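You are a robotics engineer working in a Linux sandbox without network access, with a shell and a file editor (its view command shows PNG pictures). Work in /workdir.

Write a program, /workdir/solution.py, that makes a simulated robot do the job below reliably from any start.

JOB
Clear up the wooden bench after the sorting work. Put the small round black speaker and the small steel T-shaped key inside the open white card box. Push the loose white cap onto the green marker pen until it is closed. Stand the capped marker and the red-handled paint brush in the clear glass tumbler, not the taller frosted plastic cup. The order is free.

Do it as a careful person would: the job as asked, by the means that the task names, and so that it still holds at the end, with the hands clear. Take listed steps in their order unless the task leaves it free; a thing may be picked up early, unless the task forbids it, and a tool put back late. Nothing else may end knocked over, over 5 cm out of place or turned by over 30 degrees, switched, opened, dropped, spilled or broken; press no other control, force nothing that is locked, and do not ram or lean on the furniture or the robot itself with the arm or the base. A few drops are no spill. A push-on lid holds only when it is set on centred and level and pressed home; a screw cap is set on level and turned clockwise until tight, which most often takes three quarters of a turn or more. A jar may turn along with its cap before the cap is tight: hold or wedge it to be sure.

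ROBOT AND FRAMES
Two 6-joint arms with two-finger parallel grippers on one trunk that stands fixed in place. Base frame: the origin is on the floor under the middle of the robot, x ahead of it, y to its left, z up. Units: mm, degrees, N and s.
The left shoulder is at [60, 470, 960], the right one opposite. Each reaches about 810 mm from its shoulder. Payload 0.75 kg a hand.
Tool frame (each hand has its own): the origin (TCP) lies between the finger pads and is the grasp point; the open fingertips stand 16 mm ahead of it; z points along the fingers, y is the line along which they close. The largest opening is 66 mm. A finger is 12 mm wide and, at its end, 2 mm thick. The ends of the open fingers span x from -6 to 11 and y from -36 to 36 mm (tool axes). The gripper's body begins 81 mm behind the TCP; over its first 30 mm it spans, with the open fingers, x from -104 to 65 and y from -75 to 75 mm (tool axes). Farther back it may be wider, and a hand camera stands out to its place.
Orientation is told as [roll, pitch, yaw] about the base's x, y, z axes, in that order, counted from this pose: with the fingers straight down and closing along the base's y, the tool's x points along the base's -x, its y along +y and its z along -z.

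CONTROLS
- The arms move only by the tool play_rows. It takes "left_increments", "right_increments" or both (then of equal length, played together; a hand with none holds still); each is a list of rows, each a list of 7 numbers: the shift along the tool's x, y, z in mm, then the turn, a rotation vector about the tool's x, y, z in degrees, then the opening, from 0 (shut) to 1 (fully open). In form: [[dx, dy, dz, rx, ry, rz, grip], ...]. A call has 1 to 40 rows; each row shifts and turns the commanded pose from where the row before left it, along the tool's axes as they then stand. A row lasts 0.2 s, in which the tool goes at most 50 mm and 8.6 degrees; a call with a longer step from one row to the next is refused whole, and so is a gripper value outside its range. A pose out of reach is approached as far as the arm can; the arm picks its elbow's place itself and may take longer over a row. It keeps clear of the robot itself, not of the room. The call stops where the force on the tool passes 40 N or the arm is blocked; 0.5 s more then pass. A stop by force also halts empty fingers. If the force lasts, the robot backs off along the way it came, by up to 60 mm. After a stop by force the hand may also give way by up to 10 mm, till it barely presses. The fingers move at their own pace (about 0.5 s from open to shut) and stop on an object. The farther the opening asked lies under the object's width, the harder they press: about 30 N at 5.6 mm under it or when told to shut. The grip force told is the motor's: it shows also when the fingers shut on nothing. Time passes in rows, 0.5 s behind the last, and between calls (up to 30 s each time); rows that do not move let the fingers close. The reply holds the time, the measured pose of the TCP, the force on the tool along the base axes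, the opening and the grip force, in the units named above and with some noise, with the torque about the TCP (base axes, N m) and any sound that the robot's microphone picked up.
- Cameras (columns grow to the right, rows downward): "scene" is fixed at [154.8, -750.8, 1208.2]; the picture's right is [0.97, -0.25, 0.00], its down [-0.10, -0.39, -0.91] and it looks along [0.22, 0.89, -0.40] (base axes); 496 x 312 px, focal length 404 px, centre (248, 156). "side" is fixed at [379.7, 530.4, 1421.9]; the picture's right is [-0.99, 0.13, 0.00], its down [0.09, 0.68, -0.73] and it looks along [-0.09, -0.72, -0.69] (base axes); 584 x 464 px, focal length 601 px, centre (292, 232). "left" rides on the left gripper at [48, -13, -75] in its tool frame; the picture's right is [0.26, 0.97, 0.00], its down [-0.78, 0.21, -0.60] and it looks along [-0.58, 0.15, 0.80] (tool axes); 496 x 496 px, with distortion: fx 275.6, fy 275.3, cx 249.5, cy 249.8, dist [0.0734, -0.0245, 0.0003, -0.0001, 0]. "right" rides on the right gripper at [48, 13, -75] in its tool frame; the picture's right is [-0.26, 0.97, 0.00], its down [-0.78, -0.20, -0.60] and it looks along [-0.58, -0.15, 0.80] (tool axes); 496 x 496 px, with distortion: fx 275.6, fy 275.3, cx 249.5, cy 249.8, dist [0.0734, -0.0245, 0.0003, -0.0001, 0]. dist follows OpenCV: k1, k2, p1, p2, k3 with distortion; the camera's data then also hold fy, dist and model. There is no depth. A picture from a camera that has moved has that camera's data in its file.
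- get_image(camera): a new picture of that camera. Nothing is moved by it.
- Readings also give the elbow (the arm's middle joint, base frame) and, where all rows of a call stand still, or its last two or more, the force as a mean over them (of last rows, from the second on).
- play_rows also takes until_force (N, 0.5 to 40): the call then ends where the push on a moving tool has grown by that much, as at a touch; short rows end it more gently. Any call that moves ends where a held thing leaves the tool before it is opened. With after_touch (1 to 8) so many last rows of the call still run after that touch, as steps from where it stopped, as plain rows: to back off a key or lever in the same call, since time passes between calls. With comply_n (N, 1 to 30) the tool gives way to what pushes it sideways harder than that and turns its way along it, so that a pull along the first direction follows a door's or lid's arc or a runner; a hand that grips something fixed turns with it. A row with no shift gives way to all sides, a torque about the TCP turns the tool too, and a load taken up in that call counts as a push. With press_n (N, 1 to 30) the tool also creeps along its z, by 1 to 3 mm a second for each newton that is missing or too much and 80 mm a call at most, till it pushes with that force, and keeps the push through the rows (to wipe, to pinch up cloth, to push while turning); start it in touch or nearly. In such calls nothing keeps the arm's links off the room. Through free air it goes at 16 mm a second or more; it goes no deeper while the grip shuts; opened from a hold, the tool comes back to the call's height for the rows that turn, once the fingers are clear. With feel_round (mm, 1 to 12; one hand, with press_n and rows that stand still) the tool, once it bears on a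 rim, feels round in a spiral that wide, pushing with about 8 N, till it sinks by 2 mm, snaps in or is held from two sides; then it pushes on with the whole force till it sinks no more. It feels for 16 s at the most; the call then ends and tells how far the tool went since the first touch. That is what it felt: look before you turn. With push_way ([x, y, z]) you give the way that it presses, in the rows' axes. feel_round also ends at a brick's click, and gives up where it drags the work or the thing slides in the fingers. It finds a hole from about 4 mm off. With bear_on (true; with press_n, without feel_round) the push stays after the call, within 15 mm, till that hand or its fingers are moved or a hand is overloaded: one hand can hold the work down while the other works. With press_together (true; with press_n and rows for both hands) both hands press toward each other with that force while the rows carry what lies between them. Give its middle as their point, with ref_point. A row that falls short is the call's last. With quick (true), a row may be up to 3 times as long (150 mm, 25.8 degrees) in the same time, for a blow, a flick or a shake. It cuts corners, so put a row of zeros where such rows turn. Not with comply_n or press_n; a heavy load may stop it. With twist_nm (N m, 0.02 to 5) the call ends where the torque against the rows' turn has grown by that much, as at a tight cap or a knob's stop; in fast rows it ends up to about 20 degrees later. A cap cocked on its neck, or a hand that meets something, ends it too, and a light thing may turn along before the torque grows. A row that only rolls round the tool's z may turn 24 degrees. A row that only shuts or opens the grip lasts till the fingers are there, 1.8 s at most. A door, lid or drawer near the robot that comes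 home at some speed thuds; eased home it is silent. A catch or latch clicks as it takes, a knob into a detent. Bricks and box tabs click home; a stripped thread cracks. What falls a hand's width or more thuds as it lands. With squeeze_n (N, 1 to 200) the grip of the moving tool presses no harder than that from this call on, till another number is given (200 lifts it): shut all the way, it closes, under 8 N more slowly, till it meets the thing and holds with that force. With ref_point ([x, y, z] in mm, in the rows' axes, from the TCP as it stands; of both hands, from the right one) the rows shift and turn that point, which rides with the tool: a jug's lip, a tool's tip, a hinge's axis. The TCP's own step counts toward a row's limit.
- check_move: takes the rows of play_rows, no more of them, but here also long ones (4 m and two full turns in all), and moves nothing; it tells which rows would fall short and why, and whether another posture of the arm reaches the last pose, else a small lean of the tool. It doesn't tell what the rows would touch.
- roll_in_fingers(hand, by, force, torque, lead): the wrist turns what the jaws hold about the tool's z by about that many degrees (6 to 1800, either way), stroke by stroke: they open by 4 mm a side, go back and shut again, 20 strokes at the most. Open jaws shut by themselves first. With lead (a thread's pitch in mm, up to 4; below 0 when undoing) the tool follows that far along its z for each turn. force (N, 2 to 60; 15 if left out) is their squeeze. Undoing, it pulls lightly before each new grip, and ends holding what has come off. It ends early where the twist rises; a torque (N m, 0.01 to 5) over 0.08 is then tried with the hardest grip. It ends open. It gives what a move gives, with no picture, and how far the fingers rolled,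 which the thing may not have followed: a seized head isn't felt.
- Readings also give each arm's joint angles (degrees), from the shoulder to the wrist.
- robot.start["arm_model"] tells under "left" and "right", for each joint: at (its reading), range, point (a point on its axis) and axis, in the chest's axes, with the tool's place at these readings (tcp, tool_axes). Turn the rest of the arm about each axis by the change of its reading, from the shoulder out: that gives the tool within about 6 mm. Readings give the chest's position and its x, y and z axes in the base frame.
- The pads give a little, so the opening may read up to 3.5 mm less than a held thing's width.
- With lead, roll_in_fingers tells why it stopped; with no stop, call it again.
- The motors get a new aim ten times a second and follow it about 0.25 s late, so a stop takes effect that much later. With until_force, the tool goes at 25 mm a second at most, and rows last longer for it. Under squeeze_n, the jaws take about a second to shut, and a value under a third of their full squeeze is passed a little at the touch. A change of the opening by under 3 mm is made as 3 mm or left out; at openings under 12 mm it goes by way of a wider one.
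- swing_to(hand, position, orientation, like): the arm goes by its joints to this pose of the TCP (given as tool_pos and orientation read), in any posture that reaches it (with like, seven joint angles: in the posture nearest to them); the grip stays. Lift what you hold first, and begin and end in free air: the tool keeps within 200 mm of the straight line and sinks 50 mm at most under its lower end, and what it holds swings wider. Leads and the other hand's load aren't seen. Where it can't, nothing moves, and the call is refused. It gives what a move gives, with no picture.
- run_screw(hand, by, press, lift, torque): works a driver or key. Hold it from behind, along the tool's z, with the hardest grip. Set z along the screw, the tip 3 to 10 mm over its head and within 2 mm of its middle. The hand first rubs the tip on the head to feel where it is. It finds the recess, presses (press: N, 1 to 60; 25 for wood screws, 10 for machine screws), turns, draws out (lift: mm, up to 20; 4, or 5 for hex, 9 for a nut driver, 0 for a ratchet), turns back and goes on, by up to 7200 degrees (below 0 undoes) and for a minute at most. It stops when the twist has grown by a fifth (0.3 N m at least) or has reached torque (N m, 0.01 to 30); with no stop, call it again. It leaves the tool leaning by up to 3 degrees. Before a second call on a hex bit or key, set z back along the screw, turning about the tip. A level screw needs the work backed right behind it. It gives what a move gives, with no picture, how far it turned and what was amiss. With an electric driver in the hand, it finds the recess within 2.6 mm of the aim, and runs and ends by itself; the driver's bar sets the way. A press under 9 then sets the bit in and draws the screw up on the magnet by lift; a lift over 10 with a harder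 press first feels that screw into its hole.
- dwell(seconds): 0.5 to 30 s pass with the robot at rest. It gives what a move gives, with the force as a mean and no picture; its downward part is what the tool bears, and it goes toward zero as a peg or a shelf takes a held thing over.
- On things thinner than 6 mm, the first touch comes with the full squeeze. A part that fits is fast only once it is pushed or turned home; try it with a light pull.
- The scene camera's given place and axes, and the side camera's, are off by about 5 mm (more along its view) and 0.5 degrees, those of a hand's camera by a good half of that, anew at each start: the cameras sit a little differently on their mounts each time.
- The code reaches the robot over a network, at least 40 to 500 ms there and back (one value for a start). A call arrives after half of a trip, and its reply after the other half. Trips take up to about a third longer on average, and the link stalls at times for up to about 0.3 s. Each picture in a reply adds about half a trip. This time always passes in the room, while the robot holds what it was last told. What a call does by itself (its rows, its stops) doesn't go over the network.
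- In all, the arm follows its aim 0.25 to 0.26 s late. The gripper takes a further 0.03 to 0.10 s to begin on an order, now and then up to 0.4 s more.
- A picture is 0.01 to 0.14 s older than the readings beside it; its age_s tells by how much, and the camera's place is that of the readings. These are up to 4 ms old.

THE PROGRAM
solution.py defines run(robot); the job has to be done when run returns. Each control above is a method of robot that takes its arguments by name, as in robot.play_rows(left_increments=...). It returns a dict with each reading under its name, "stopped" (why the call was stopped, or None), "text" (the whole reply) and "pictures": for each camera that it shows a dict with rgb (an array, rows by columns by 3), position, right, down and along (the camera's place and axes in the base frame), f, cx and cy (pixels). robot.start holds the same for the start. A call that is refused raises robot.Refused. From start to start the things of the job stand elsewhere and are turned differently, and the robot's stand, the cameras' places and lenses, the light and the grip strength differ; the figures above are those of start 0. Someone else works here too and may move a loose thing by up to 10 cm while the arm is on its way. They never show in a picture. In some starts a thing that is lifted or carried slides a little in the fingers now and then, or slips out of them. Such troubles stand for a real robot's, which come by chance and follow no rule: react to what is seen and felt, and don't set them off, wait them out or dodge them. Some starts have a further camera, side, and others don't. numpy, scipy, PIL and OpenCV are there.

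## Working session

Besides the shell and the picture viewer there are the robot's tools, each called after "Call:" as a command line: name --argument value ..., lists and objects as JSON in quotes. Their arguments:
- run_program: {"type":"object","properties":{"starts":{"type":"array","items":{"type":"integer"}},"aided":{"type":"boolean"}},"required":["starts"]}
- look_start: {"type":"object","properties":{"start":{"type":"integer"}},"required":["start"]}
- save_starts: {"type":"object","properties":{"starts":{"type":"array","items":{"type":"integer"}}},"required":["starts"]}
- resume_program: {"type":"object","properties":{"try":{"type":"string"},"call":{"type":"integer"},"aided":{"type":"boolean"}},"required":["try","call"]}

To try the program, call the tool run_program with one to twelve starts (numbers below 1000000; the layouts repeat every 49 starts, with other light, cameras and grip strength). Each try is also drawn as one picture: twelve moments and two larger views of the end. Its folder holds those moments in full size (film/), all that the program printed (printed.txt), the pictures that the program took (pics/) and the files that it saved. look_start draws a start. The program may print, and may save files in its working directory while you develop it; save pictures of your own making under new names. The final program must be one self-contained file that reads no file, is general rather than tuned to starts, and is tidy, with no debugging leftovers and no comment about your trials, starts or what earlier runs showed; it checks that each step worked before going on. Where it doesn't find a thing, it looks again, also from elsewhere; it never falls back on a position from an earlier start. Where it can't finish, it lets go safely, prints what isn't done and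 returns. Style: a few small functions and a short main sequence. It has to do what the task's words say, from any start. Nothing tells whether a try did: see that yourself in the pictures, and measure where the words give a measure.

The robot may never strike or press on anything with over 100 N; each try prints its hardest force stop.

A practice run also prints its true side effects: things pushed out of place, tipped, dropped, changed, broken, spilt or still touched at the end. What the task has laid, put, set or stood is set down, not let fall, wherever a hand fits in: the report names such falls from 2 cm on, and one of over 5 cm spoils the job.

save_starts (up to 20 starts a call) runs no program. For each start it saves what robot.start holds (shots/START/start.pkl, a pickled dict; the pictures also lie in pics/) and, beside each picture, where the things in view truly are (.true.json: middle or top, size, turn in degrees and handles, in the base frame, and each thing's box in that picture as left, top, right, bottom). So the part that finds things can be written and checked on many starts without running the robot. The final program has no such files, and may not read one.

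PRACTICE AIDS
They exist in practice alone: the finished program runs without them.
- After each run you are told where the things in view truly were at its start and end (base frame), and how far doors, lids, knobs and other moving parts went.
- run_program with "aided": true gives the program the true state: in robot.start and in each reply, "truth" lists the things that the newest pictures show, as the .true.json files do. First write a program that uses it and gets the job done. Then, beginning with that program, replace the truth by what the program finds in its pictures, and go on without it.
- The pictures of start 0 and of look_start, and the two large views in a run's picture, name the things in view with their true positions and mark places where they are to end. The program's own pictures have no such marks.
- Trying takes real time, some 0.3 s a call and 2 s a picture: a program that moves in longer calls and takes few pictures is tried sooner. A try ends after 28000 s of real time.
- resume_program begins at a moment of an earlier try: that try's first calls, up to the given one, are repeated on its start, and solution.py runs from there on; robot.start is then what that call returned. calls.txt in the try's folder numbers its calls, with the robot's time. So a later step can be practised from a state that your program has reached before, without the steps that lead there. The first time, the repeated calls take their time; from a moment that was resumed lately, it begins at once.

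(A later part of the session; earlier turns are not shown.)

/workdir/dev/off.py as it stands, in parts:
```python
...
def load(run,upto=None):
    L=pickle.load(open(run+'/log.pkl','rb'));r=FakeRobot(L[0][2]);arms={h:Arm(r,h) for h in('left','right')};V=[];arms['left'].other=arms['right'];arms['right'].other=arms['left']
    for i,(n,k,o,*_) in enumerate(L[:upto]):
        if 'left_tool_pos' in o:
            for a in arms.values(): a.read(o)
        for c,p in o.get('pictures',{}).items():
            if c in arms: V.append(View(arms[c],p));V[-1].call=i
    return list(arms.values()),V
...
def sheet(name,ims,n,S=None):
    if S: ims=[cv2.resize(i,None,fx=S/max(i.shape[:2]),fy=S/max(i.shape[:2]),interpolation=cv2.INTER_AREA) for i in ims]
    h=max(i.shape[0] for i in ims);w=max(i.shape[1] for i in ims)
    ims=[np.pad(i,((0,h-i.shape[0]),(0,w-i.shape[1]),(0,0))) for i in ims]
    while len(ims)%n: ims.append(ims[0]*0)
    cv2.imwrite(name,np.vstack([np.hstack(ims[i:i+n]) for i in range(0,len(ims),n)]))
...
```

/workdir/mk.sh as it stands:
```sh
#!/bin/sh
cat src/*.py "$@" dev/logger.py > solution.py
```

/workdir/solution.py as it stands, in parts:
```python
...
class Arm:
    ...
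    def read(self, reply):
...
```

```bash
cd /workdir; ./mk.sh; python -c "import ast;ast.parse(open('solution.py').read())"; ls runs; cat dev/off.py dev/fl.py dev/res.py dev/t_plan.py
```

```text
004_start1
005_start1
005_start3
005_start7
006_start1
007_start12
007_start18
007_start2
007_start24
007_start44
008_start2
009_start2
010_start2
011_start2
012_start2
013_start2
014_start2
015_start0
015_start2
015_start4
016_start10
016_start2
016_start5
016_start6
016_start8
016_start9
import re,sys,pickle,time,glob;sys.path.insert(0,"/workdir")
exec(''.join(open(f).read() for f in sorted(glob.glob('src/*.py'))))
np.set_printoptions(linewidth=200,suppress=True,precision=2)
class FakeRobot:
    def __init__(s,start): s.start=start
def load(run,upto=None):
    L=pickle.load(open(run+'/log.pkl','rb'));r=FakeRobot(L[0][2]);arms={h:Arm(r,h) for h in('left','right')};V=[];arms['left'].other=arms['right'];arms['right'].other=arms['left']
    for i,(n,k,o,*_) in enumerate(L[:upto]):
        if 'left_tool_pos' in o:
            for a in arms.values(): a.read(o)
        for c,p in o.get('pictures',{}).items():
            if c in arms: V.append(View(arms[c],p));V[-1].call=i
    return list(arms.values()),V
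def ortho(v,F,w,h,k,gam=1,step=10):
    u,t=np.meshgrid(np.arange(w[0],w[1],1/k),np.arange(h[0],h[1],1/k))
    px=v.project(apply(F,np.stack([u,t,0*u],-1))).astype('f4')
    im=cv2.remap(v.rgb,px[...,0],px[...,1],cv2.INTER_CUBIC)[:,:,::-1];im=(255*(im/255)**gam).astype('u1').copy();o=im.copy()
    for x in range(-300,300,step):
        cv2.line(o,(int((x-w[0])*k),0),(int((x-w[0])*k),2000),(0,255,255) if x%50==0 else (255,255,0),1)
        cv2.line(o,(0,int((x-h[0])*k)),(2000,int((x-h[0])*k)),(0,255,255) if x%50==0 else (255,255,0),1)
    im=cv2.addWeighted(im,.75,o,.25,0)
    for x in range(-300,300,2*step):
        cv2.putText(im,str(x),(int((x-w[0])*k),10),0,.35,(0,0,255),1);cv2.putText(im,str(x),(0,int((x-h[0])*k)),0,.35,(0,0,255),1)
    return im
def sheet(name,ims,n,S=None):
    if S: ims=[cv2.resize(i,None,fx=S/max(i.shape[:2]),fy=S/max(i.shape[:2]),interpolation=cv2.INTER_AREA) for i in ims]
    h=max(i.shape[0] for i in ims);w=max(i.shape[1] for i in ims)
    ims=[np.pad(i,((0,h-i.shape[0]),(0,w-i.shape[1]),(0,0))) for i in ims]
    while len(ims)%n: ims.append(ims[0]*0)
    cv2.imwrite(name,np.vstack([np.hstack(ims[i:i+n]) for i in range(0,len(ims),n)]))
import os
def getroom(run,upto=None,fresh=False):
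    arms,V=load(run,upto);room=Room(arms[0].robot);room.arms=arms;room.survey=V[2:]
    f=run+'/cal.pkl'
    if os.path.exists(f) and not fresh:
        st,er,room.wall=pickle.load(open(f,'rb'))
        for a,e in zip(arms,er): a.stand=st;a.set_errors(e)
        for v in V: v.place()
    else:
        measure_bench(room);pickle.dump((arms[0].stand,[a.errors for a in arms],room.wall),open(f,'wb'))
    return room
def draw(v,items,box=None,k=2.5,gam=.7):
    im=cv2.resize((255*(v.rgb[:,:,::-1]/255)**gam).astype('u1'),None,fx=k,fy=k,interpolation=cv2.INTER_CUBIC);P=[]
    for th,at,c in items:
        for ink,p,n in outline(th,at,v):
            px=v.project(p);P.append(px)
            for x,s in zip(px,v.shows(p)): cv2.circle(im,tuple(np.rint((x+.5)*k-.5).astype(int)),1,c if s else (255,0,0),-1)
    P=np.clip(np.vstack(P),0,495);c=(P.min(0)+P.max(0))/2;h=box or max(np.ptp(P,axis=0).max()/2+15,40)
    c=np.clip(c,h,496-h) if h<248 else np.array([248,248]);a=(np.maximum(c-h,0)*k).astype(int);b=((c+h)*k).astype(int)
    return im[a[1]:b[1],a[0]:b[0]]
import pickle,sys,numpy as np
L=pickle.load(open(sys.argv[1]+'/log.pkl','rb'))
for i in range(int(sys.argv[2]),int(sys.argv[3])+1):
    n,k,o=L[i]
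    if n!='play_rows': print(i,n);continue
    print(i,*[f"{h[0]} n{len(k[h+'_increments'])} F{o[h+'_wrist_force']} M{o.get(h+'_mean force','')} w{o[h+'_width']} q{np.delete(o[h+'_joint angles'],2).tolist()} z{o[h+'_tool_pos'][2]}" for h in('left','right') if h+'_increments' in k],o['stopped'] or '',o.get('heard',''))
def restore(robot,run):
    room=Room(robot);st,er,room.wall=_pk.load(open(f'/workdir/runs/{run}/cal.pkl','rb'))
    for a,e in zip(room.arms,er): a.stand=st;a.set_errors(e)
    P=_pk.load(open(f'/workdir/runs/{run}/things.pkl','rb'));T={t.name:t for t in room.things}
    for k,t in T.items(): t.pose,t.hold=P[k]
    return room,T
exec(open('dev/off.py').read())
from tab import truth
NAMES=dict(marker='green marker',cap='marker cap',tumbler='glass tumbler',cup='frosted plastic cup',brush='narrow red paint brush',speaker='small black speaker',key='small steel t key',box='white card insert')
def fake(s):
    T=truth(s);room=Room(FakeRobot(pickle.load(open(f'shots/{s}/start.pkl','rb'))));m=T['green marker']
    F=shift(m['centre'][0],m['centre'][1],734)@turn(Z,m['yaw'])@shift(-7,0,0);F=F@shift(0,(inv(F))[1,3],0);room.wall=306
    for a in room.arms: a.stand=inv(F);a.set_errors(a.errors);a.read_q=a.solve(a.stand@shift(290,np.sign(a.shoulder[1])*380,1060)@FINGERS_DOWN)
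    for th in room.things:
        t=T.get(NAMES[th.name])
        if t: th.pose=inv(F)@shift(*t['centre'][:2],734)@turn(Z,t['yaw']+dict(marker=180,brush=BY,key=90).get(th.name,0))@th.rests[0]
    return room
BY=90
out=[]
def note(*w): out.append(' '.join(map(str,w[1:])))
if __name__=='__main__':
  for s in map(int,sys.argv[1:]):
    room=fake(s);t0=time.time();o='%d'%s
    for n,v in (('key','box'),('speaker','box'),('marker','tumbler'),('brush','tumbler')):
        th,ve=room[n],room[v];out.clear()
        try:
            if n=='marker':
                ca,ma=by_reach(room,ve);cap=room['cap']
                for a,t in ((ca,cap),(ma,th)):
                    val=plan_grip(room,a,t)[0];t.hold=inv(grip_pose(t,*val))@t.pose;t.pose=None;a.load=t
                rel=shift(NECK_END-SEAT_DEPTH*Z)@inv(cap.hold)
                plan_meeting(room,ma,ca,rel,cap.hold@shift(0,0,55)@inv(cap.hold))
                th.shape(BARREL+SEATED_CAP,[LYING]);th.hold=inv(rel);ma.load=None;ca.load=th;arm=ca
                val=plan_put(room,ca,ve)[0]
            else:
                arm,val=plan_errand(room,th,ve);k=len(out);out[:]=['n%d'%k,str(val.round())]
                arm.load=th;th.hold=inv(grip_pose(th,*val))@th.pose;val=plan_put(room,arm,ve)[0]
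                out.append('drop %d'%(apply(put_pose(th,ve,*val),th.centre)[2]-th.rests[0][2,3]-2))
            th.pose=shift(0,0,-val[2])@put_pose(th,ve,*val);arm.load=None
            o+='\n  %s %s %s'%(n[0],arm.name[0],' | '.join(out))
        except Trouble as e:
            o+='\n  %s FAIL %s %s'%(n,e,out)
            for a in room.arms: a.load=None
    print(re.sub(r'(?<=\S) +',' ',o).replace('. ',' '),round(time.time()-t0),flush=True)
```

Call:
run_program --starts '[1,2,3,7,11,12]'

```text
start 1: the program ran to its end; ended at 494 s after 183 calls; force stops 0; side effects: none; picture: runs/017_start1/film.png
truly, at the start (base frame, mm): small black speaker middle [503.0, -99.0, 742.0], turned 157.0 degrees; white card insert top [523.0, 15.0, 736.0], turned 176.0 degrees; small steel t key middle [425.0, -173.0, 738.0], turned 55.0 degrees; green marker middle [345.0, -25.0, 743.0], turned 0.0 degrees; glass tumbler middle [500.0, 130.0, 780.0], turned -90.0 degrees; narrow red paint brush middle [383.0, 275.0, 741.0], turned -97.0 degrees; marker cap middle [345.0, 102.0, 752.0], turned -90.0 degrees; frosted plastic cup middle [588.0, 110.0, 797.0], turned -90.0 degrees; black three-way socket wrench middle [515.0, 285.0, 742.0], turned -90.0 degrees; white card insert middle [523.0, 15.0, 763.0], turned 176.0 degrees; pale grey light switch middle [427.0, -302.0, 740.0], turned -73.0 degrees; black webbing strap middle [416.0, -338.0, 743.0], its own corners [[414.0, -465.0, 735.0], [406.0, -305.0, 747.0], [387.0, -282.0, 741.0], [384.0, -458.0, 735.0]], 88% lying open
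truly, at the end (base frame, mm): small black speaker middle [548.0, 18.0, 746.0], turned -88.0 degrees; white card insert top [512.0, 10.0, 736.0], turned 170.0 degrees; small steel t key middle [513.0, 10.0, 742.0], turned 78.0 degrees; green marker middle [509.0, 113.0, 800.0], turned 6.0 degrees; glass tumbler middle [497.0, 127.0, 780.0], turned -92.0 degrees; narrow red paint brush middle [543.0, 127.0, 816.0], turned -2.0 degrees; black webbing strap middle [416.0, -338.0, 743.0], its own corners [[414.0, -465.0, 735.0], [406.0, -305.0, 747.0], [387.0, -282.0, 741.0], [384.0, -458.0, 735.0]], 88% lying open; pale grey light switch middle [427.0, -302.0, 740.0], turned -73.0 degrees; black power adapter middle [451.0, -539.0, 749.0], turned 176.0 degrees; black three-way socket wrench middle [515.0, 285.0, 742.0], turned -90.0 degrees; big led bulb middle [520.0, -483.0, 765.0], turned -76.0 degrees; marker cap middle [526.0, 106.0, 849.0], turned -58.0 degrees; blue plastic clip middle [474.0, -581.0, 744.0], turned -178.0 degrees; blue bottle opener middle [546.0, -343.0, 736.0], turned -150.0 degrees; round yellow sticker middle [468.0, -644.0, 762.0], its own corners [[455.0, -635.0, 762.0], [459.0, -657.0, 762.0], [485.0, -652.0, 762.0], [481.0, -630.0, 762.0]], 100% lying open; red perfume bottle middle [571.0, -271.0, 749.0], turned 35.0 degrees
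truly, parts that move: perfume bottle sprayer slides from 0 (shut) to 2 (open) mm: -0 at the start, -0 to -0 on the way, -0 at the end
148 PRESS snap 10.0/10.8/14/10/ 12.5/10.9/16/18/ 15.0/11.4/19/15/ 17.5/11.9/20/19/snap [ 0.6  1.1 11.9] 32.7 15.5 15.5

start 2: the program ran to its end; ended at 644 s after 227 calls; force stops 0; side effects: brush is still touched; speaker was dropped, not set down; brush does not stay where it was left; picture: runs/017_start2/film.png
truly, at the start (base frame, mm): small black speaker middle [425.0, -202.0, 742.0], turned -122.0 degrees; white card insert top [612.0, -65.0, 736.0], turned 30.0 degrees; small steel t key middle [476.0, -84.0, 738.0], turned -178.0 degrees; green marker middle [395.0, -25.0, 743.0], turned 0.0 degrees; glass tumbler middle [550.0, 130.0, 780.0], turned -90.0 degrees; narrow red paint brush middle [475.0, 170.0, 741.0], turned 110.0 degrees; marker cap middle [395.0, 102.0, 752.0], turned -90.0 degrees; frosted plastic cup middle [638.0, 110.0, 797.0], turned -90.0 degrees; black three-way socket wrench middle [565.0, 285.0, 742.0], turned -90.0 degrees; pale grey light switch middle [477.0, -302.0, 740.0], turned -73.0 degrees; black webbing strap middle [466.0, -338.0, 743.0], its own corners [[464.0, -465.0, 735.0], [456.0, -305.0, 747.0], [437.0, -282.0, 741.0], [434.0, -458.0, 735.0]], 88% lying open; white card insert middle [612.0, -65.0, 763.0], turned 30.0 degrees
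truly, at the end (base frame, mm): small black speaker middle [594.0, -101.0, 746.0], turned 144.0 degrees; white card insert top [580.0, -92.0, 736.0], turned 27.0 degrees; small steel t key middle [570.0, -91.0, 742.0], turned 30.0 degrees; green marker middle [529.0, 135.0, 801.0], turned 25.0 degrees; glass tumbler middle [550.0, 130.0, 780.0], turned -90.0 degrees; narrow red paint brush middle [484.0, 245.0, 830.0], turned 72.0 degrees; marker cap middle [516.0, 138.0, 851.0], turned -80.0 degrees; black three-way socket wrench middle [565.0, 285.0, 742.0], turned -90.0 degrees; frosted plastic cup middle [638.0, 110.0, 797.0], turned -90.0 degrees; white card insert middle [580.0, -92.0, 763.0], turned 27.0 degrees; black webbing strap middle [466.0, -338.0, 743.0], its own corners [[464.0, -465.0, 735.0], [456.0, -305.0, 747.0], [437.0, -282.0, 741.0], [434.0, -458.0, 735.0]], 88% lying open; pale grey light switch middle [477.0, -302.0, 740.0], turned -73.0 degrees; black power adapter middle [501.0, -539.0, 749.0], turned 176.0 degrees; big led bulb middle [570.0, -483.0, 765.0], turned -76.0 degrees; black trim bar middle [620.0, -170.0, 741.0], turned 0.0 degrees; blue plastic clip middle [524.0, -581.0, 744.0], turned -178.0 degrees
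truly, parts that move: perfume bottle sprayer slides from 0 (shut) to 2 (open) mm: -0 at the start, -0 to -0 on the way, -0 at the end
149 PRESS snap 10.0/10.5/11/15/ 12.5/10.6/17/19/ 15.0/10.9/17/21/ 17.5/11.1/19/15/ 20.0/12.3/22/19/snap [-0.8 -0.2 12.3] 32.9 15.4 15.7
TROUBLE no hand can bring the brush to the tumbler
TROUBLE the tumbler was not where it had been seen
TROUBLE the tumbler was not where it had been seen

start 3: the program ran to its end; ended at 662 s after 197 calls; force stops 0; side effects: none; picture: runs/017_start3/film.png
truly, at the start (base frame, mm): small black speaker middle [435.0, -130.0, 742.0], turned 64.0 degrees; white card insert top [582.0, -36.0, 736.0], turned -100.0 degrees; small steel t key middle [412.0, -51.0, 738.0], turned -120.0 degrees; green marker middle [345.0, -25.0, 743.0], turned 0.0 degrees; glass tumbler middle [500.0, 130.0, 780.0], turned -90.0 degrees; narrow red paint brush middle [397.0, 92.0, 741.0], turned -90.0 degrees; marker cap middle [345.0, 102.0, 752.0], turned -90.0 degrees; pale grey light switch middle [427.0, -302.0, 740.0], turned -73.0 degrees; black webbing strap middle [416.0, -338.0, 743.0], its own corners [[414.0, -466.0, 735.0], [406.0, -305.0, 747.0], [387.0, -282.0, 741.0], [384.0, -459.0, 735.0]], 88% lying open; black trim bar middle [570.0, -170.0, 741.0], turned 0.0 degrees; red perfume bottle middle [571.0, -271.0, 749.0], turned 35.0 degrees; frosted plastic cup middle [588.0, 110.0, 797.0], turned -90.0 degrees; white card insert middle [582.0, -36.0, 763.0], turned -100.0 degrees; perfume bottle sprayer middle [612.0, -242.0, 749.0], slid to -0.0 (shut 0.0, open 2.0); blue bottle opener middle [545.0, -343.0, 736.0], turned -150.0 degrees; black three-way socket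 wrench middle [515.0, 285.0, 742.0], turned -90.0 degrees
truly, at the end (base frame, mm): small black speaker middle [600.0, -13.0, 746.0], turned -77.0 degrees; white card insert top [582.0, -37.0, 736.0], turned -100.0 degrees; small steel t key middle [593.0, -57.0, 742.0], turned 92.0 degrees; green marker middle [484.0, 125.0, 798.0], turned -8.0 degrees; glass tumbler middle [500.0, 128.0, 780.0], turned -87.0 degrees; narrow red paint brush middle [520.0, 105.0, 823.0], turned 129.0 degrees; black webbing strap middle [416.0, -338.0, 743.0], its own corners [[414.0, -466.0, 735.0], [406.0, -305.0, 747.0], [387.0, -282.0, 741.0], [384.0, -459.0, 735.0]], 88% lying open; pale grey light switch middle [427.0, -302.0, 740.0], turned -73.0 degrees; black power adapter middle [451.0, -539.0, 749.0], turned 176.0 degrees; black three-way socket wrench middle [515.0, 285.0, 742.0], turned -90.0 degrees; marker cap middle [477.0, 101.0, 843.0], turned -38.0 degrees; big led bulb middle [520.0, -483.0, 765.0], turned -76.0 degrees; blue plastic clip middle [473.0, -581.0, 744.0], turned -178.0 degrees; blue bottle opener middle [545.0, -343.0, 736.0], turned -150.0 degrees; round yellow sticker middle [468.0, -644.0, 762.0], its own corners [[455.0, -635.0, 762.0], [459.0, -657.0, 762.0], [485.0, -652.0, 762.0], [480.0, -630.0, 762.0]], 100% lying open; red perfume bottle middle [571.0, -271.0, 749.0], turned 35.0 degrees
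truly, parts that move: perfume bottle sprayer slides from 0 (shut) to 2 (open) mm: -0 at the start, -0 to -0 on the way, -0 at the end
TROUBLE the fingers missed the key
TROUBLE no hand can bring the speaker to the box
157 PRESS snap 10.0/11.7/12/12/ 12.5/12.1/16/10/ 15.0/12.1/22/16/ 17.5/12.8/30/16/snap [-1.3  0.2 12.8] 32.7 15.6 15.8
TROUBLE the brush was not where it had been seen

start 7: the program ran to its end; ended at 524 s after 193 calls; force stops 0; side effects: none; picture: runs/017_start7/film.png
truly, at the start (base frame, mm): small black speaker middle [386.0, -196.0, 742.0], turned 47.0 degrees; white card insert top [567.0, -98.0, 736.0], turned 9.0 degrees; small steel t key middle [455.0, -44.0, 738.0], turned 151.0 degrees; green marker middle [345.0, -25.0, 743.0], turned 0.0 degrees; glass tumbler middle [500.0, 130.0, 780.0], turned -90.0 degrees; narrow red paint brush middle [409.0, 129.0, 741.0], turned 103.0 degrees; marker cap middle [345.0, 102.0, 752.0], turned -90.0 degrees; frosted plastic cup middle [588.0, 110.0, 797.0], turned -90.0 degrees; pale grey light switch middle [427.0, -302.0, 740.0], turned -73.0 degrees; black three-way socket wrench middle [515.0, 285.0, 742.0], turned -90.0 degrees; black webbing strap middle [416.0, -338.0, 743.0], its own corners [[414.0, -465.0, 735.0], [406.0, -305.0, 747.0], [387.0, -282.0, 741.0], [384.0, -458.0, 735.0]], 88% lying open; white card insert middle [567.0, -98.0, 763.0], turned 9.0 degrees; black trim bar middle [570.0, -170.0, 741.0], turned 0.0 degrees; red perfume bottle middle [571.0, -271.0, 749.0], turned 35.0 degrees
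truly, at the end (base frame, mm): small black speaker middle [587.0, -88.0, 749.0], turned 31.0 degrees; white card insert top [565.0, -98.0, 736.0], turned 8.0 degrees; small steel t key middle [591.0, -95.0, 742.0], turned 111.0 degrees; green marker middle [505.0, 151.0, 801.0], turned 148.0 degrees; glass tumbler middle [500.0, 130.0, 780.0], turned -90.0 degrees; narrow red paint brush middle [396.0, 201.0, 741.0], turned 102.0 degrees; black webbing strap middle [416.0, -338.0, 743.0], its own corners [[414.0, -465.0, 735.0], [406.0, -305.0, 747.0], [387.0, -282.0, 741.0], [384.0, -458.0, 735.0]], 88% lying open; pale grey light switch middle [427.0, -302.0, 740.0], turned -73.0 degrees; marker cap middle [509.0, 161.0, 852.0], turned 63.0 degrees; black power adapter middle [451.0, -539.0, 749.0], turned 176.0 degrees; big led bulb middle [520.0, -483.0, 765.0], turned -76.0 degrees; black three-way socket wrench middle [515.0, 285.0, 742.0], turned -90.0 degrees; blue plastic clip middle [474.0, -581.0, 744.0], turned -178.0 degrees; blue bottle opener middle [546.0, -343.0, 736.0], turned -150.0 degrees; red perfume bottle middle [571.0, -271.0, 749.0], turned 35.0 degrees; round yellow sticker middle [468.0, -644.0, 762.0], its own corners [[455.0, -635.0, 762.0], [459.0, -657.0, 762.0], [485.0, -652.0, 762.0], [481.0, -630.0, 762.0]], 100% lying open
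truly, parts that move: perfume bottle sprayer slides from 0 (shut) to 2 (open) mm: -0 at the start, -0 to -0 on the way, -0 at the end
146 PRESS snap 10.0/11.1/14/6/ 12.5/11.3/19/10/ 15.0/12.1/20/13/snap [ 0.1  0.7 12.1] 33.1 15.4 15.9
TROUBLE the fingers missed the brush
TROUBLE the fingers missed the brush
TROUBLE the brush was not where it had been seen

start 11: the program ran to its end; ended at 1186 s after 486 calls; force stops 0; side effects: white insert was pushed out of place; brush is still touched; white insert is still touched; picture: runs/017_start11/film.png
truly, at the start (base frame, mm): small black speaker middle [399.0, -113.0, 742.0], turned -32.0 degrees; white card insert top [516.0, -56.0, 736.0], turned -179.0 degrees; small steel t key middle [374.0, -208.0, 738.0], turned 15.0 degrees; green marker middle [345.0, -25.0, 743.0], turned 0.0 degrees; glass tumbler middle [500.0, 130.0, 780.0], turned -90.0 degrees; narrow red paint brush middle [425.0, 170.0, 741.0], turned 110.0 degrees; marker cap middle [345.0, 102.0, 752.0], turned -90.0 degrees; frosted plastic cup middle [588.0, 110.0, 797.0], turned -90.0 degrees; white card insert middle [516.0, -56.0, 763.0], turned -179.0 degrees; black three-way socket wrench middle [515.0, 285.0, 742.0], turned -90.0 degrees; pale grey light switch middle [427.0, -302.0, 740.0], turned -73.0 degrees; black webbing strap middle [416.0, -338.0, 743.0], its own corners [[414.0, -465.0, 735.0], [406.0, -305.0, 747.0], [387.0, -282.0, 741.0], [384.0, -458.0, 735.0]], 88% lying open; black trim bar middle [570.0, -170.0, 741.0], turned 0.0 degrees; red perfume bottle middle [571.0, -271.0, 749.0], turned 35.0 degrees; perfume bottle sprayer middle [612.0, -242.0, 749.0], slid to -0.0 (shut 0.0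, open 2.0); blue bottle opener middle [546.0, -343.0, 736.0], turned -150.0 degrees
truly, at the end (base frame, mm): small black speaker middle [288.0, -368.0, 1020.0], turned -46.0 degrees; white card insert top [258.0, -382.0, 1010.0], turned 0.0 degrees; small steel t key middle [254.0, -379.0, 1015.0], turned -85.0 degrees; green marker middle [345.0, -25.0, 743.0], turned 0.0 degrees; glass tumbler middle [500.0, 130.0, 780.0], turned -90.0 degrees; narrow red paint brush middle [469.0, 230.0, 835.0], turned 34.0 degrees; white card insert middle [257.0, -382.0, 1037.0], turned 0.0 degrees; black three-way socket wrench middle [515.0, 285.0, 742.0], turned -90.0 degrees; marker cap middle [496.0, 346.0, 742.0], turned -44.0 degrees; frosted plastic cup middle [588.0, 110.0, 797.0], turned -90.0 degrees; black webbing strap middle [416.0, -338.0, 743.0], its own corners [[414.0, -465.0, 735.0], [406.0, -305.0, 747.0], [387.0, -282.0, 741.0], [384.0, -458.0, 735.0]], 88% lying open; pale grey light switch middle [427.0, -302.0, 740.0], turned -73.0 degrees; black power adapter middle [451.0, -539.0, 749.0], turned 176.0 degrees; big led bulb middle [520.0, -483.0, 765.0], turned -76.0 degrees; blue plastic clip middle [474.0, -581.0, 744.0], turned -178.0 degrees; blue bottle opener middle [546.0, -343.0, 736.0], turned -150.0 degrees
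truly, parts that move: perfume bottle sprayer slides from 0 (shut) to 2 (open) mm: -0 at the start, -0 to -0 on the way, -0 at the end
TROUBLE the marker is not to be seen
TROUBLE the marker is not to be seen
TROUBLE the marker is not to be seen
TROUBLE the marker is not to be seen
TROUBLE the marker is not to be seen
TROUBLE the marker is not to be seen
TROUBLE the tumbler was not where it had been seen
TROUBLE the tumbler was not where it had been seen
TROUBLE the tumbler was not where it had been seen

start 12: the program ran to its end; ended at 646 s after 204 calls; force stops 0; side effects: brush was dropped, not set down; picture: runs/017_start12/film.png
truly, at the start (base frame, mm): small black speaker middle [441.0, -213.0, 742.0], turned -80.0 degrees; white card insert top [582.0, -173.0, 736.0], turned 119.0 degrees; small steel t key middle [459.0, -127.0, 738.0], turned -105.0 degrees; green marker middle [345.0, -125.0, 743.0], turned 0.0 degrees; glass tumbler middle [500.0, 30.0, 780.0], turned -90.0 degrees; narrow red paint brush middle [425.0, 69.0, 741.0], turned 110.0 degrees; marker cap middle [345.0, 2.0, 752.0], turned -90.0 degrees; frosted plastic cup middle [588.0, 10.0, 797.0], turned -90.0 degrees; black three-way socket wrench middle [515.0, 185.0, 742.0], turned -90.0 degrees; white card insert middle [582.0, -173.0, 763.0], turned 119.0 degrees; pale grey light switch middle [427.0, -402.0, 740.0], turned -73.0 degrees
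truly, at the end (base frame, mm): small black speaker middle [587.0, -158.0, 748.0], turned -138.0 degrees; white card insert top [581.0, -173.0, 736.0], turned 123.0 degrees; small steel t key middle [573.0, -162.0, 742.0], turned 65.0 degrees; green marker middle [494.0, 32.0, 796.0], turned 80.0 degrees; glass tumbler middle [500.0, 30.0, 780.0], turned -90.0 degrees; narrow red paint brush middle [479.0, -85.0, 741.0], turned 159.0 degrees; black webbing strap middle [416.0, -438.0, 743.0], its own corners [[414.0, -566.0, 735.0], [406.0, -405.0, 747.0], [387.0, -382.0, 741.0], [384.0, -559.0, 735.0]], 88% lying open; pale grey light switch middle [427.0, -402.0, 740.0], turned -73.0 degrees; red perfume bottle middle [571.0, -371.0, 749.0], turned 35.0 degrees; blue bottle opener middle [545.0, -443.0, 736.0], turned -150.0 degrees; black three-way socket wrench middle [515.0, 185.0, 742.0], turned -90.0 degrees; big led bulb middle [520.0, -583.0, 765.0], turned -76.0 degrees; marker cap middle [476.0, 55.0, 839.0], turned 48.0 degrees; black power adapter middle [451.0, -639.0, 749.0], turned 176.0 degrees; black trim bar middle [570.0, -270.0, 741.0], turned 0.0 degrees
truly, parts that move: perfume bottle sprayer slides from 0 (shut) to 2 (open) mm: -0 at the start, -0 to -0 on the way, -0 at the end
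148 PRESS snap 10.0/11.7/13/8/ 12.5/11.7/21/9/ 15.0/12.5/21/12/snap [-0.3  0.7 12.5] 26.5 15.6 16.0
TROUBLE the brush slipped out of the left hand
TROUBLE the brush was not where it had been seen
TROUBLE the brush was not where it had been seen
```

```bash
cd /workdir; for s in 1 2 3; do echo == $s; cat runs/017_start$s/notes.txt | grep -v PRESS | cut -c1-110; done
```

```text
== 1
66 id marker [0.49, 0.19]
66 id brush [0.37]
66 id box [0.09, 0.02, 0.02]
66 id tumbler [0.54]
66 id cup [0.05]
66 id speaker [0.81]
66 id cap [0.56]
66 id key [0.28]
66 take the key [  8. 117.   0.   0.] 0.1
66 put the key in the box [ 35. -13.   7. 302. -28.  15.] 21.6
66 take the key [  8. 307.  -0.  -3.] 3.3
66 put the key in the box [ 31. -12.   4. 281. -13.  27.] 21.8
68 look key 0.94 [0.9 0.6]
72 at [ 0.6 -0.9  0.4]
73 width 4.7 5.2
74 put the key in the box [  4.   8.   4. 357. -20.  22.] 12.3
76 look box 0.55 [3.3 0.2]
76 load key 0.83 [0.5 1.8]
80 inside 0.48
80 put [-0.8 -0.4 -2.2]
84 take the speaker [ 14. 135.   0.  -3.] 1.5
84 put the speaker in the box [-28.  -5.  19. 125. -32.  23.] 49.7
84 take the speaker [ 13. 313.   0.   3.] 1.4
84 put the speaker in the box [-13.  -2.  21. 298. -23.  28.] 48.2
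86 look speaker 1.0 [0.4 0.3]
89 at [-0.2  0.4 -0.9]
90 width 37.8 40.0
91 put the speaker in the box [-14.  -4.  18. 301. -25.  30.] 47.0
93 look box 0.61 [4.8 4. ]
93 load speaker 0.97 [0.9 3.1]
97 inside 0.27
97 put [0.4 0.6 0.4]
101 take the cap [ 24. 253.   0.  -0.] 0.0
104 look cap 1.0 [0.6 1.8]
110 at [ 0.1  1.  -0. ]
111 width 15.5 17.0
112 take the marker [-14.  58.  -0.   0.] 0.1
115 look marker 1.0 [0.9 0.1]
118 at [-0.4 -0.2  0.1]
119 width 15.5 17.0
120 bring the hands together [ 97. -66. 125.  96.  58.  14. -69.] 9.7
124 load marker 0.82 [1.2 1.3]
124 across 0.55 0.8
124 load cap 0.94 [3.8 0.8]
124 across 0.0 0.8
127 load marker 0.79 [0.8 0.5]
127 across 0.64 0.9
127 load cap 0.95 [1.1 1.6]
127 across 0.95 3.1
144 enter [-21, -21, -21, -18, -17, -17, -14, -14, -12, -9, -9, -9, -6, -7, -3, 0, 1, 5] [-0.3  0.1]
150 load marker 0.69 [1.2 0.6]
153 put the marker in the tumbler [ -9.   4.   2.  57.  -7. -10.] 4.3
155 look tumbler 0.91 [0.4 0.6]
155 load marker 0.79 [2.3 1. ]
159 inside 0.77
159 put [-0.3 -0.3 -0.4]
163 take the brush [-51.  91. -36.   0.] 1.8
163 put the brush in the tumbler [ 11.  -1.   2. 268.   0.   0.] 3.2
165 look brush 0.81 [4.  0.3]
168 at [-0.4  0.3 -0.1]
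169 width 18.0 20.0
170 put the brush in the tumbler [ 11.  -1.   2. 267.  -1.   0.] 3.4
173 look tumbler 1.0 [1.1 0.1]
173 load brush 0.17 [17.2  8.6]
177 inside 0.86
177 put [0.4 0.  0.6]
== 2
66 id marker [0.52, 0.23]
66 id brush [0.51]
66 id box [0.16, 0.02]
66 id tumbler [0.44]
66 id cup [0.08]
66 id speaker [0.92]
66 id cap [0.59]
66 id key [0.47]
66 take the key [  8. 119.   0.   0.] 1.3
66 put the key in the box [ 17. -15.   9. 170.   8. -38.] 15.1
66 take the key [  8. 308.  -0.   0.] 0.2
66 put the key in the box [  3.   9.   6.  53.  -3. -38.] 23.6
69 look key 0.73 [0.3 1.4]
73 at [0.4 0.9 0.1]
74 width 4.9 5.2
75 put the key in the box [-24.   8.   6.  94.   9. -30.] 20.0
77 look box 0.57 [2.4 0.5]
77 load key 0.87 [2.9 1.2]
81 inside 0.42
81 put [0.4 1.1 2. ]
85 take the speaker [ 13. 120.   0.   0.] 0.0
85 put the speaker in the box [ 10.   1.  32. 188.  -4. -35.] 74.3
85 take the speaker [ 13. 337.   0.  -0.] 0.1
87 look speaker 1.0 [0.4 0.2]
94 at [-0.4 -2.6 -5.5]
95 width 37.8 40.0
96 put the speaker in the box [-15. -14.  17. 242.   0. -29.] 40.6
98 look box 0.43 [0.2 0.1]
98 load speaker 0.97 [1.8 3.1]
102 inside 0.46
102 put [ 8.6  5.4 29.7]
106 take the cap [ 24. 296.   0.   0.] 0.1
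109 look cap 0.94 [0.9 1. ]
112 at [-0.5  0.9 -1.7]
113 width 15.7 17.0
114 take the marker [-14.  55.  -0.   0.] 0.1
117 look marker 0.96 [0.2 0. ]
124 at [1.7 1.6 1.1]
125 width 15.4 17.0
126 bring the hands together [  86.  -17.  101.  100.   61.   22. -117.] 8.8
130 load marker 0.79 [3.1 0.3]
130 across 0.74 0.5
130 load cap 0.83 [2.8 4. ]
130 across 0.71 1.4
133 load marker 0.78 [0.7 0.5]
133 across 0.8 0.7
133 load cap 0.81 [2.2 6.6]
133 across 0.89 1.0
144 enter [-18, -19, -18, -16, -14, -14, -11, -8, -4, 1, 3, 8] [ 0.2 -1. ]
151 load marker 0.72 [2.  2.9]
154 put the marker in the tumbler [ -9.   3.   2. 127.  -3. -12.] 4.5
156 look tumbler 0.93 [0.9 0.8]
156 load marker 0.57 [3.  3.2]
160 inside 0.86
160 put [ 0.7 -0.4  0.6]
164 take the brush [-15.  85.  29.  -1.] 25.5
164 take the brush [-17. 223. -38.  -0.] 34.9
164 take the brush [-16. 105.  30.   0.] 25.3
164 take the brush [-15. 236. -13.   8.] 30.5
164 put the brush in the tumbler [  7.  12.   2. 174.   9.   6.] 12.1
166 look brush 0.57 [1.7 0. ]
170 at [-3.2  1.5 -0.5]
171 width 14.0 15.666666666666666
172 put the brush in the tumbler [  9.   3.   2. 179.   6.   8.] 11.9
175 look tumbler 0.0 [0. 0.]
183 id tumbler []
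216 id tumbler [0.17]
216 put the brush in the tumbler [ 12.  12.   2. 172.  10.   7.] 12.0
218 look tumbler 0.0 [0. 0.]
226 id tumbler [0.11]
== 3
66 id marker [0.53, 0.26]
66 id brush [0.37]
66 id box [0.1, 0.03, 0.02]
66 id tumbler [0.62]
66 id cup [0.04]
66 id speaker [0.88]
66 id cap [0.58]
66 id key [0.22]
66 take the key [ 8. 72.  6. -4.] 5.4
66 put the key in the box [ 19.   9.   5.   3. -32. -34.] 24.0
66 take the key [  8. 293.   0.  -0.] 0.1
66 put the key in the box [  2.  -8.  16. 341. -25. -25.] 30.2
68 look key 0.56 [2.6 4.1]
73 at [ 1.9  1.  -3.2]
74 width 0.0 5.2
76 take the key [ 9. 63.  0. -1.] 2.9
76 put the key in the box [-20.   5.   6.  40. -21. -22.] 26.0
76 take the key [  8. 344.  -0.   0.] 0.1
76 put the key in the box [  9.   4.   7.   4. -24. -27.] 22.2
79 look key 0.83 [2.3 4.4]
84 at [1.6 0.1 0.2]
85 width 4.8 5.2
86 put the key in the box [-24. -10.  19. 105. -19. -19.] 35.7
88 look box 0.74 [3.9 0.4]
88 load key 0.35 [1.2 3.4]
92 inside 0.27
92 put [ 1.2 -0.5  1.4]
96 take the speaker [13. 39.  0.  0.] 0.0
96 take the speaker [ 14. 311.  -0.   0.] 0.0
96 take the speaker [ 13. 154.   0.  -0.] 0.0
96 put the speaker in the box [ 16.  -1.  19. 131. -27. -28.] 50.0
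96 take the speaker [ 13. 294.  -0.   0.] 0.1
99 look speaker 1.0 [0.7 0.2]
106 at [-0.3 -0.6 -0.3]
107 width 36.8 40.0
108 put the speaker in the box [ 18.   1.  28. 132. -28. -29.] 64.3
110 look box 0.65 [1.6 0.9]
110 load speaker 0.99 [0.9 4. ]
114 inside 0.92
114 put [ 0.5  1.7 -0.4]
118 take the cap [ 25. 223.  -0.  -0.] 0.1
121 look cap 0.92 [0.3 0.2]
126 at [-0.4  1.  -1.6]
127 width 15.8 17.0
128 take the marker [-14. 163.   0.   0.] 0.0
131 look marker 0.96 [0.1 0.3]
134 at [0.2 0.9 1.2]
135 width 15.6 17.0
136 bring the hands together [ 78.  21. 111.  91.  59.  25. -42.] 8.5
140 load marker 0.53 [3.3 2.7]
140 across 0.56 0.8
140 load cap 0.96 [2.2 1.3]
140 across 0.93 1.8
143 load marker 0.62 [0.8 0.2]
143 across 0.49 1.0
143 load cap 0.9 [1.6 0.6]
143 across 0.93 1.9
153 enter [-18, -17, -17, -13, -12, -12, -8, -4, -3, 1, 5] [-0.2 -0.5]
159 load marker 0.69 [0.7 1.6]
162 put the marker in the tumbler [-7.  7.  2. 45. -8. -9.] 4.4
164 look tumbler 0.79 [0.8 0.9]
164 load marker 0.86 [0.7 2.6]
168 inside 0.74
168 put [0.2 1.  0.6]
172 take the brush [-52. 126. -37.  -0.] 0.6
172 put the brush in the tumbler [  3. -10.   2. 194.  -1.   1.] 3.0
174 look brush 0.0 [2.4 5.1]
178 id brush [0.19]
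178 take the brush [-40.  62.   9.   8.] 17.9
178 put the brush in the tumbler [  8.   1.   2. 190.  12.  13.] 11.0
178 take the brush [-16. 341.  -4.  -7.] 26.1
178 put the brush in the tumbler [  9.  -6.   2. 305.   1.   2.] 10.1
178 take the brush [-24.   1.  28.   0.] 23.6
178 take the brush [-30. 259. -29.  -1.] 29.3
180 look brush 0.34 [0.4 0.1]
183 at [ 0.7 -0.2 -0.4]
184 width 19.8 18.333333333333332
185 put the brush in the tumbler [  9.  -3.   2. 181.  15.   8.] 10.7
188 look tumbler 0.71 [2.4 2.7]
188 load brush 0.8 [6.4 1.7]
192 inside 0.58
192 put [-0.7 -0.4 -0.7]
```

View /workdir/runs/017_start1/film.png

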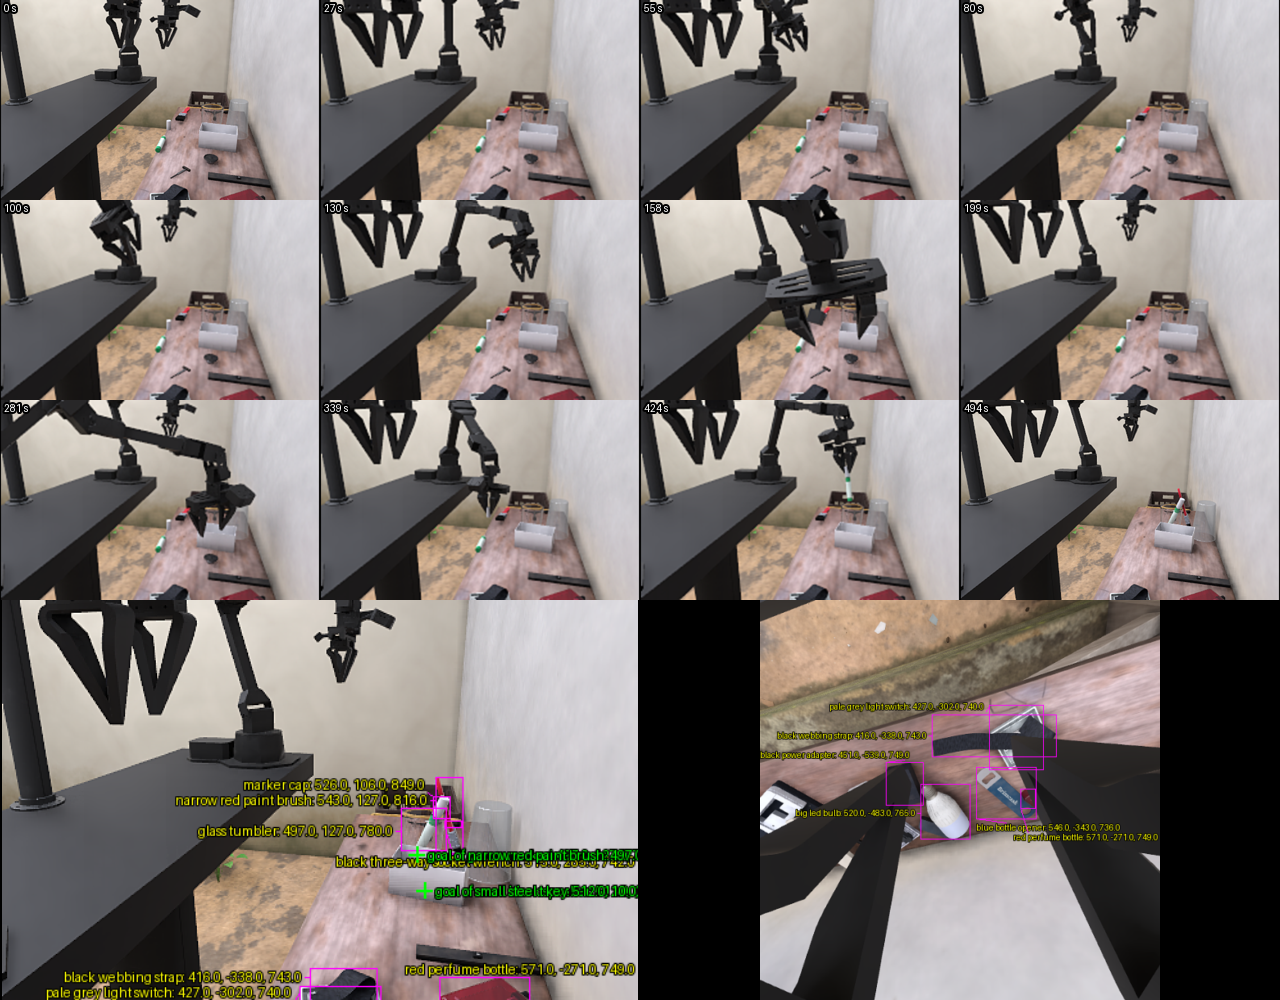

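```bash
cd /workdir; cat > dev/pics.py <<'E'
exec(open('dev/off.py').read())
L=pickle.load(open(sys.argv[1]+'/log.pkl','rb'));ims=[]
calls=[int(a) for a in sys.argv[2:]]
if len(calls)==2 and calls[1]<0: calls=range(calls[0],min(-calls[1]+1,len(L)))
for i in calls:
    for c,p in L[i][2].get('pictures',{}).items():
        if p['rgb'] is None: continue
        im=p['rgb'][:,:,::-1].copy();cv2.putText(im,'%d %s'%(i,c),(5,20),0,.7,(0,255,255),2);ims.append(im)
sheet('v/p.png',ims,min(len(ims),3 if len(ims)<7 else 4),None if len(ims)<7 else 400)
E
python dev/pics.py runs/017_start1 165 -183; for s in 7 11 12; do echo == $s; cat runs/017_start$s/notes.txt | grep -v 'PRESS\|take the\|put the' | cut -c1-110|tr '\n' ';'; done
```

```text
== 7
66 id marker [0.39, 0.25];66 id brush [0.36];66 id box [0.11];66 id tumbler [0.53];66 id cup [0.05];66 id speaker [0.84];66 id cap [0.62];66 id key [0.45];68 look key 0.73 [0.4 0.5];75 at [-0.  -0.7  0.3];76 width 4.9 5.2;79 look box 0.72 [3.1 0.2];79 load key 0.79 [1.3 1.1];83 inside 0.96;83 put [ 2.  -0.5  0.2];89 look speaker 1.0 [0.2 1. ];95 at [-0.8 -1.5 -1.3];96 width 36.7 40.0;99 look box 0.57 [1.5 0.2];99 load speaker 0.92 [3.4 3.7];103 inside 0.71;103 put [ 2.2 -0.1  1.6];110 look cap 1.0 [1.  0.7];113 at [ 0.8 -0.9  1. ];114 width 15.9 17.0;118 look marker 0.95 [0.4 0.3];121 at [-1.6  0.2 -1.2];122 width 15.4 17.0;123 bring the hands together [ 65.  32.  91.  89.  59.  39. -92.] 10.4;127 load marker 0.78 [1.3 0.4];127 across 0.78 1.2;127 load cap 0.93 [0.3 3.7];127 across 0.89 0.6;130 load marker 0.73 [1.5 0.3];130 across 0.68 1.5;130 load cap 1.0 [0.5 1.7];130 across 0.8 0.6;143 enter [-20, -20, -19, -16, -16, -15, -13, -8, -8, -4, -4, 0, 3, 5] [ 0.4 -0.3];148 load marker 0.78 [1.  1.5];154 look tumbler 0.73 [0.5 1.4];154 load marker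 0.93 [0.7 2. ];158 inside 0.7;158 put [-0.2  0.4  0.4];165 look brush 0.8 [2.4 0.4];172 at [ 0.7  0.1 -3.1];173 width 0.0 20.0;177 look brush 0.87 [20.2  0.8];180 at [ 0.2 -0.6  1.1];181 width 0.0 20.0;185 look brush 0.13 [12.6  2.1];192 id brush [0.31];== 11
65 id marker [0.45, 0.21];65 id brush [0.35];65 id box [0.12, 0.02];65 id tumbler [0.46];65 id cup [0.12, 0.01];65 id speaker [0.92];65 id cap [0.35];65 id key [0.34];67 look key 0.92 [0.7 0.3];71 at [ 0.5 -0.4  0.5];72 width 4.7 5.2;75 look box 0.49 [3.2 0.1];75 load key 0.87 [0.8 0.6];79 inside 0.9;79 put [ 0.2 -1.1  1.6];85 look speaker 1.0 [0.3 0.6];88 at [-0.4  1.8 -0.4];89 width 35.9 40.0;92 look box 0.49 [2.1 0.3];92 load speaker 0.96 [3.9 3.5];96 inside 0.45;96 put [ 3.9  6.6 19.8];104 look cap 0.98 [0.3 0.9];108 at [-0.1 -0.5  0.5];109 width 15.6 17.0;113 look marker 0.0 [4.1 3.7];126 id marker [];161 id marker [];193 id marker [];228 id marker [];263 id marker [];298 id marker [];330 id marker [];332 look brush 0.76 [0.7 0.1];335 at [ 0.3 -0.6  0.1];336 width 14.8 15.666666666666666;339 look tumbler 0.0 [0. 0.];349 id tumbler [];386 id tumbler [0.13];389 look tumbler 0.0 [0. 0.];399 id tumbler [];435 id tumbler [0.2];438 look tumbler 0.0 [0. 0.];448 id tumbler [];485 id tumbler [0.17];== 12
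68 id marker [0.49, 0.27];68 id brush [0.29];68 id box [0.15, 0.03, 0.03];68 id tumbler [0.66];68 id cup [0.1];68 id speaker [0.86];68 id cap [0.48];68 id key [0.3];70 look key 0.68 [1.5 2.8];74 at [ 0.8  0.7 -2.4];75 width 4.8 5.2;79 look box 0.57 [1.5 1.2];79 load key 0.87 [2.4 2.3];83 inside 0.8;83 put [ 4.7  2.8 11.6];89 look speaker 1.0 [0.5 0.1];95 at [-0.2  0.3 -1.1];96 width 37.2 40.0;99 look box 0.53 [1.8 2.3];99 load speaker 0.92 [1.4 3.1];103 inside 0.74;103 put [0.6 1.2 0.4];110 look cap 0.94 [0.7 1. ];114 at [-0.2  0.5  0.3];115 width 16.4 17.0;119 look marker 0.96 [0.  0.1];122 at [-0.2 -0.6 -0.8];123 width 15.6 17.0;124 bring the hands together [ 84. -33. 112.  91.  65.  21. -36.] 8.3;128 load marker 0.81 [2.8 2.7];128 across 0.6 1.2;128 load cap 0.94 [4.1 1. ];128 across 1.0 3.3;131 load marker 0.78 [1.4 0.3];131 across 0.57 1.4;131 load cap 0.97 [4. 1.];131 across 0.95 3.9;145 enter [-18, -16, -16, -12, -13, -12, -9, -8, -9, -7, -5, -2, 2, 2, 6] [0.8 0.5];150 load marker 0.74 [0.8 1. ];156 look tumbler 0.9 [0.6 0.5];156 load marker 0.96 [2.7 1.8];160 inside 0.6;160 put [-0.2  0.5 -1.9];166 look brush 0.65 [0.4 0.2];173 at [-1.9  0.8 -3.5];174 width 14.4 15.666666666666666;185 id brush [0.27];189 look brush 0.06 [0.9 0.2];195 id brush [0.26];197 look brush 0.17 [0.9 0.1];203 id brush [0.46];
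```

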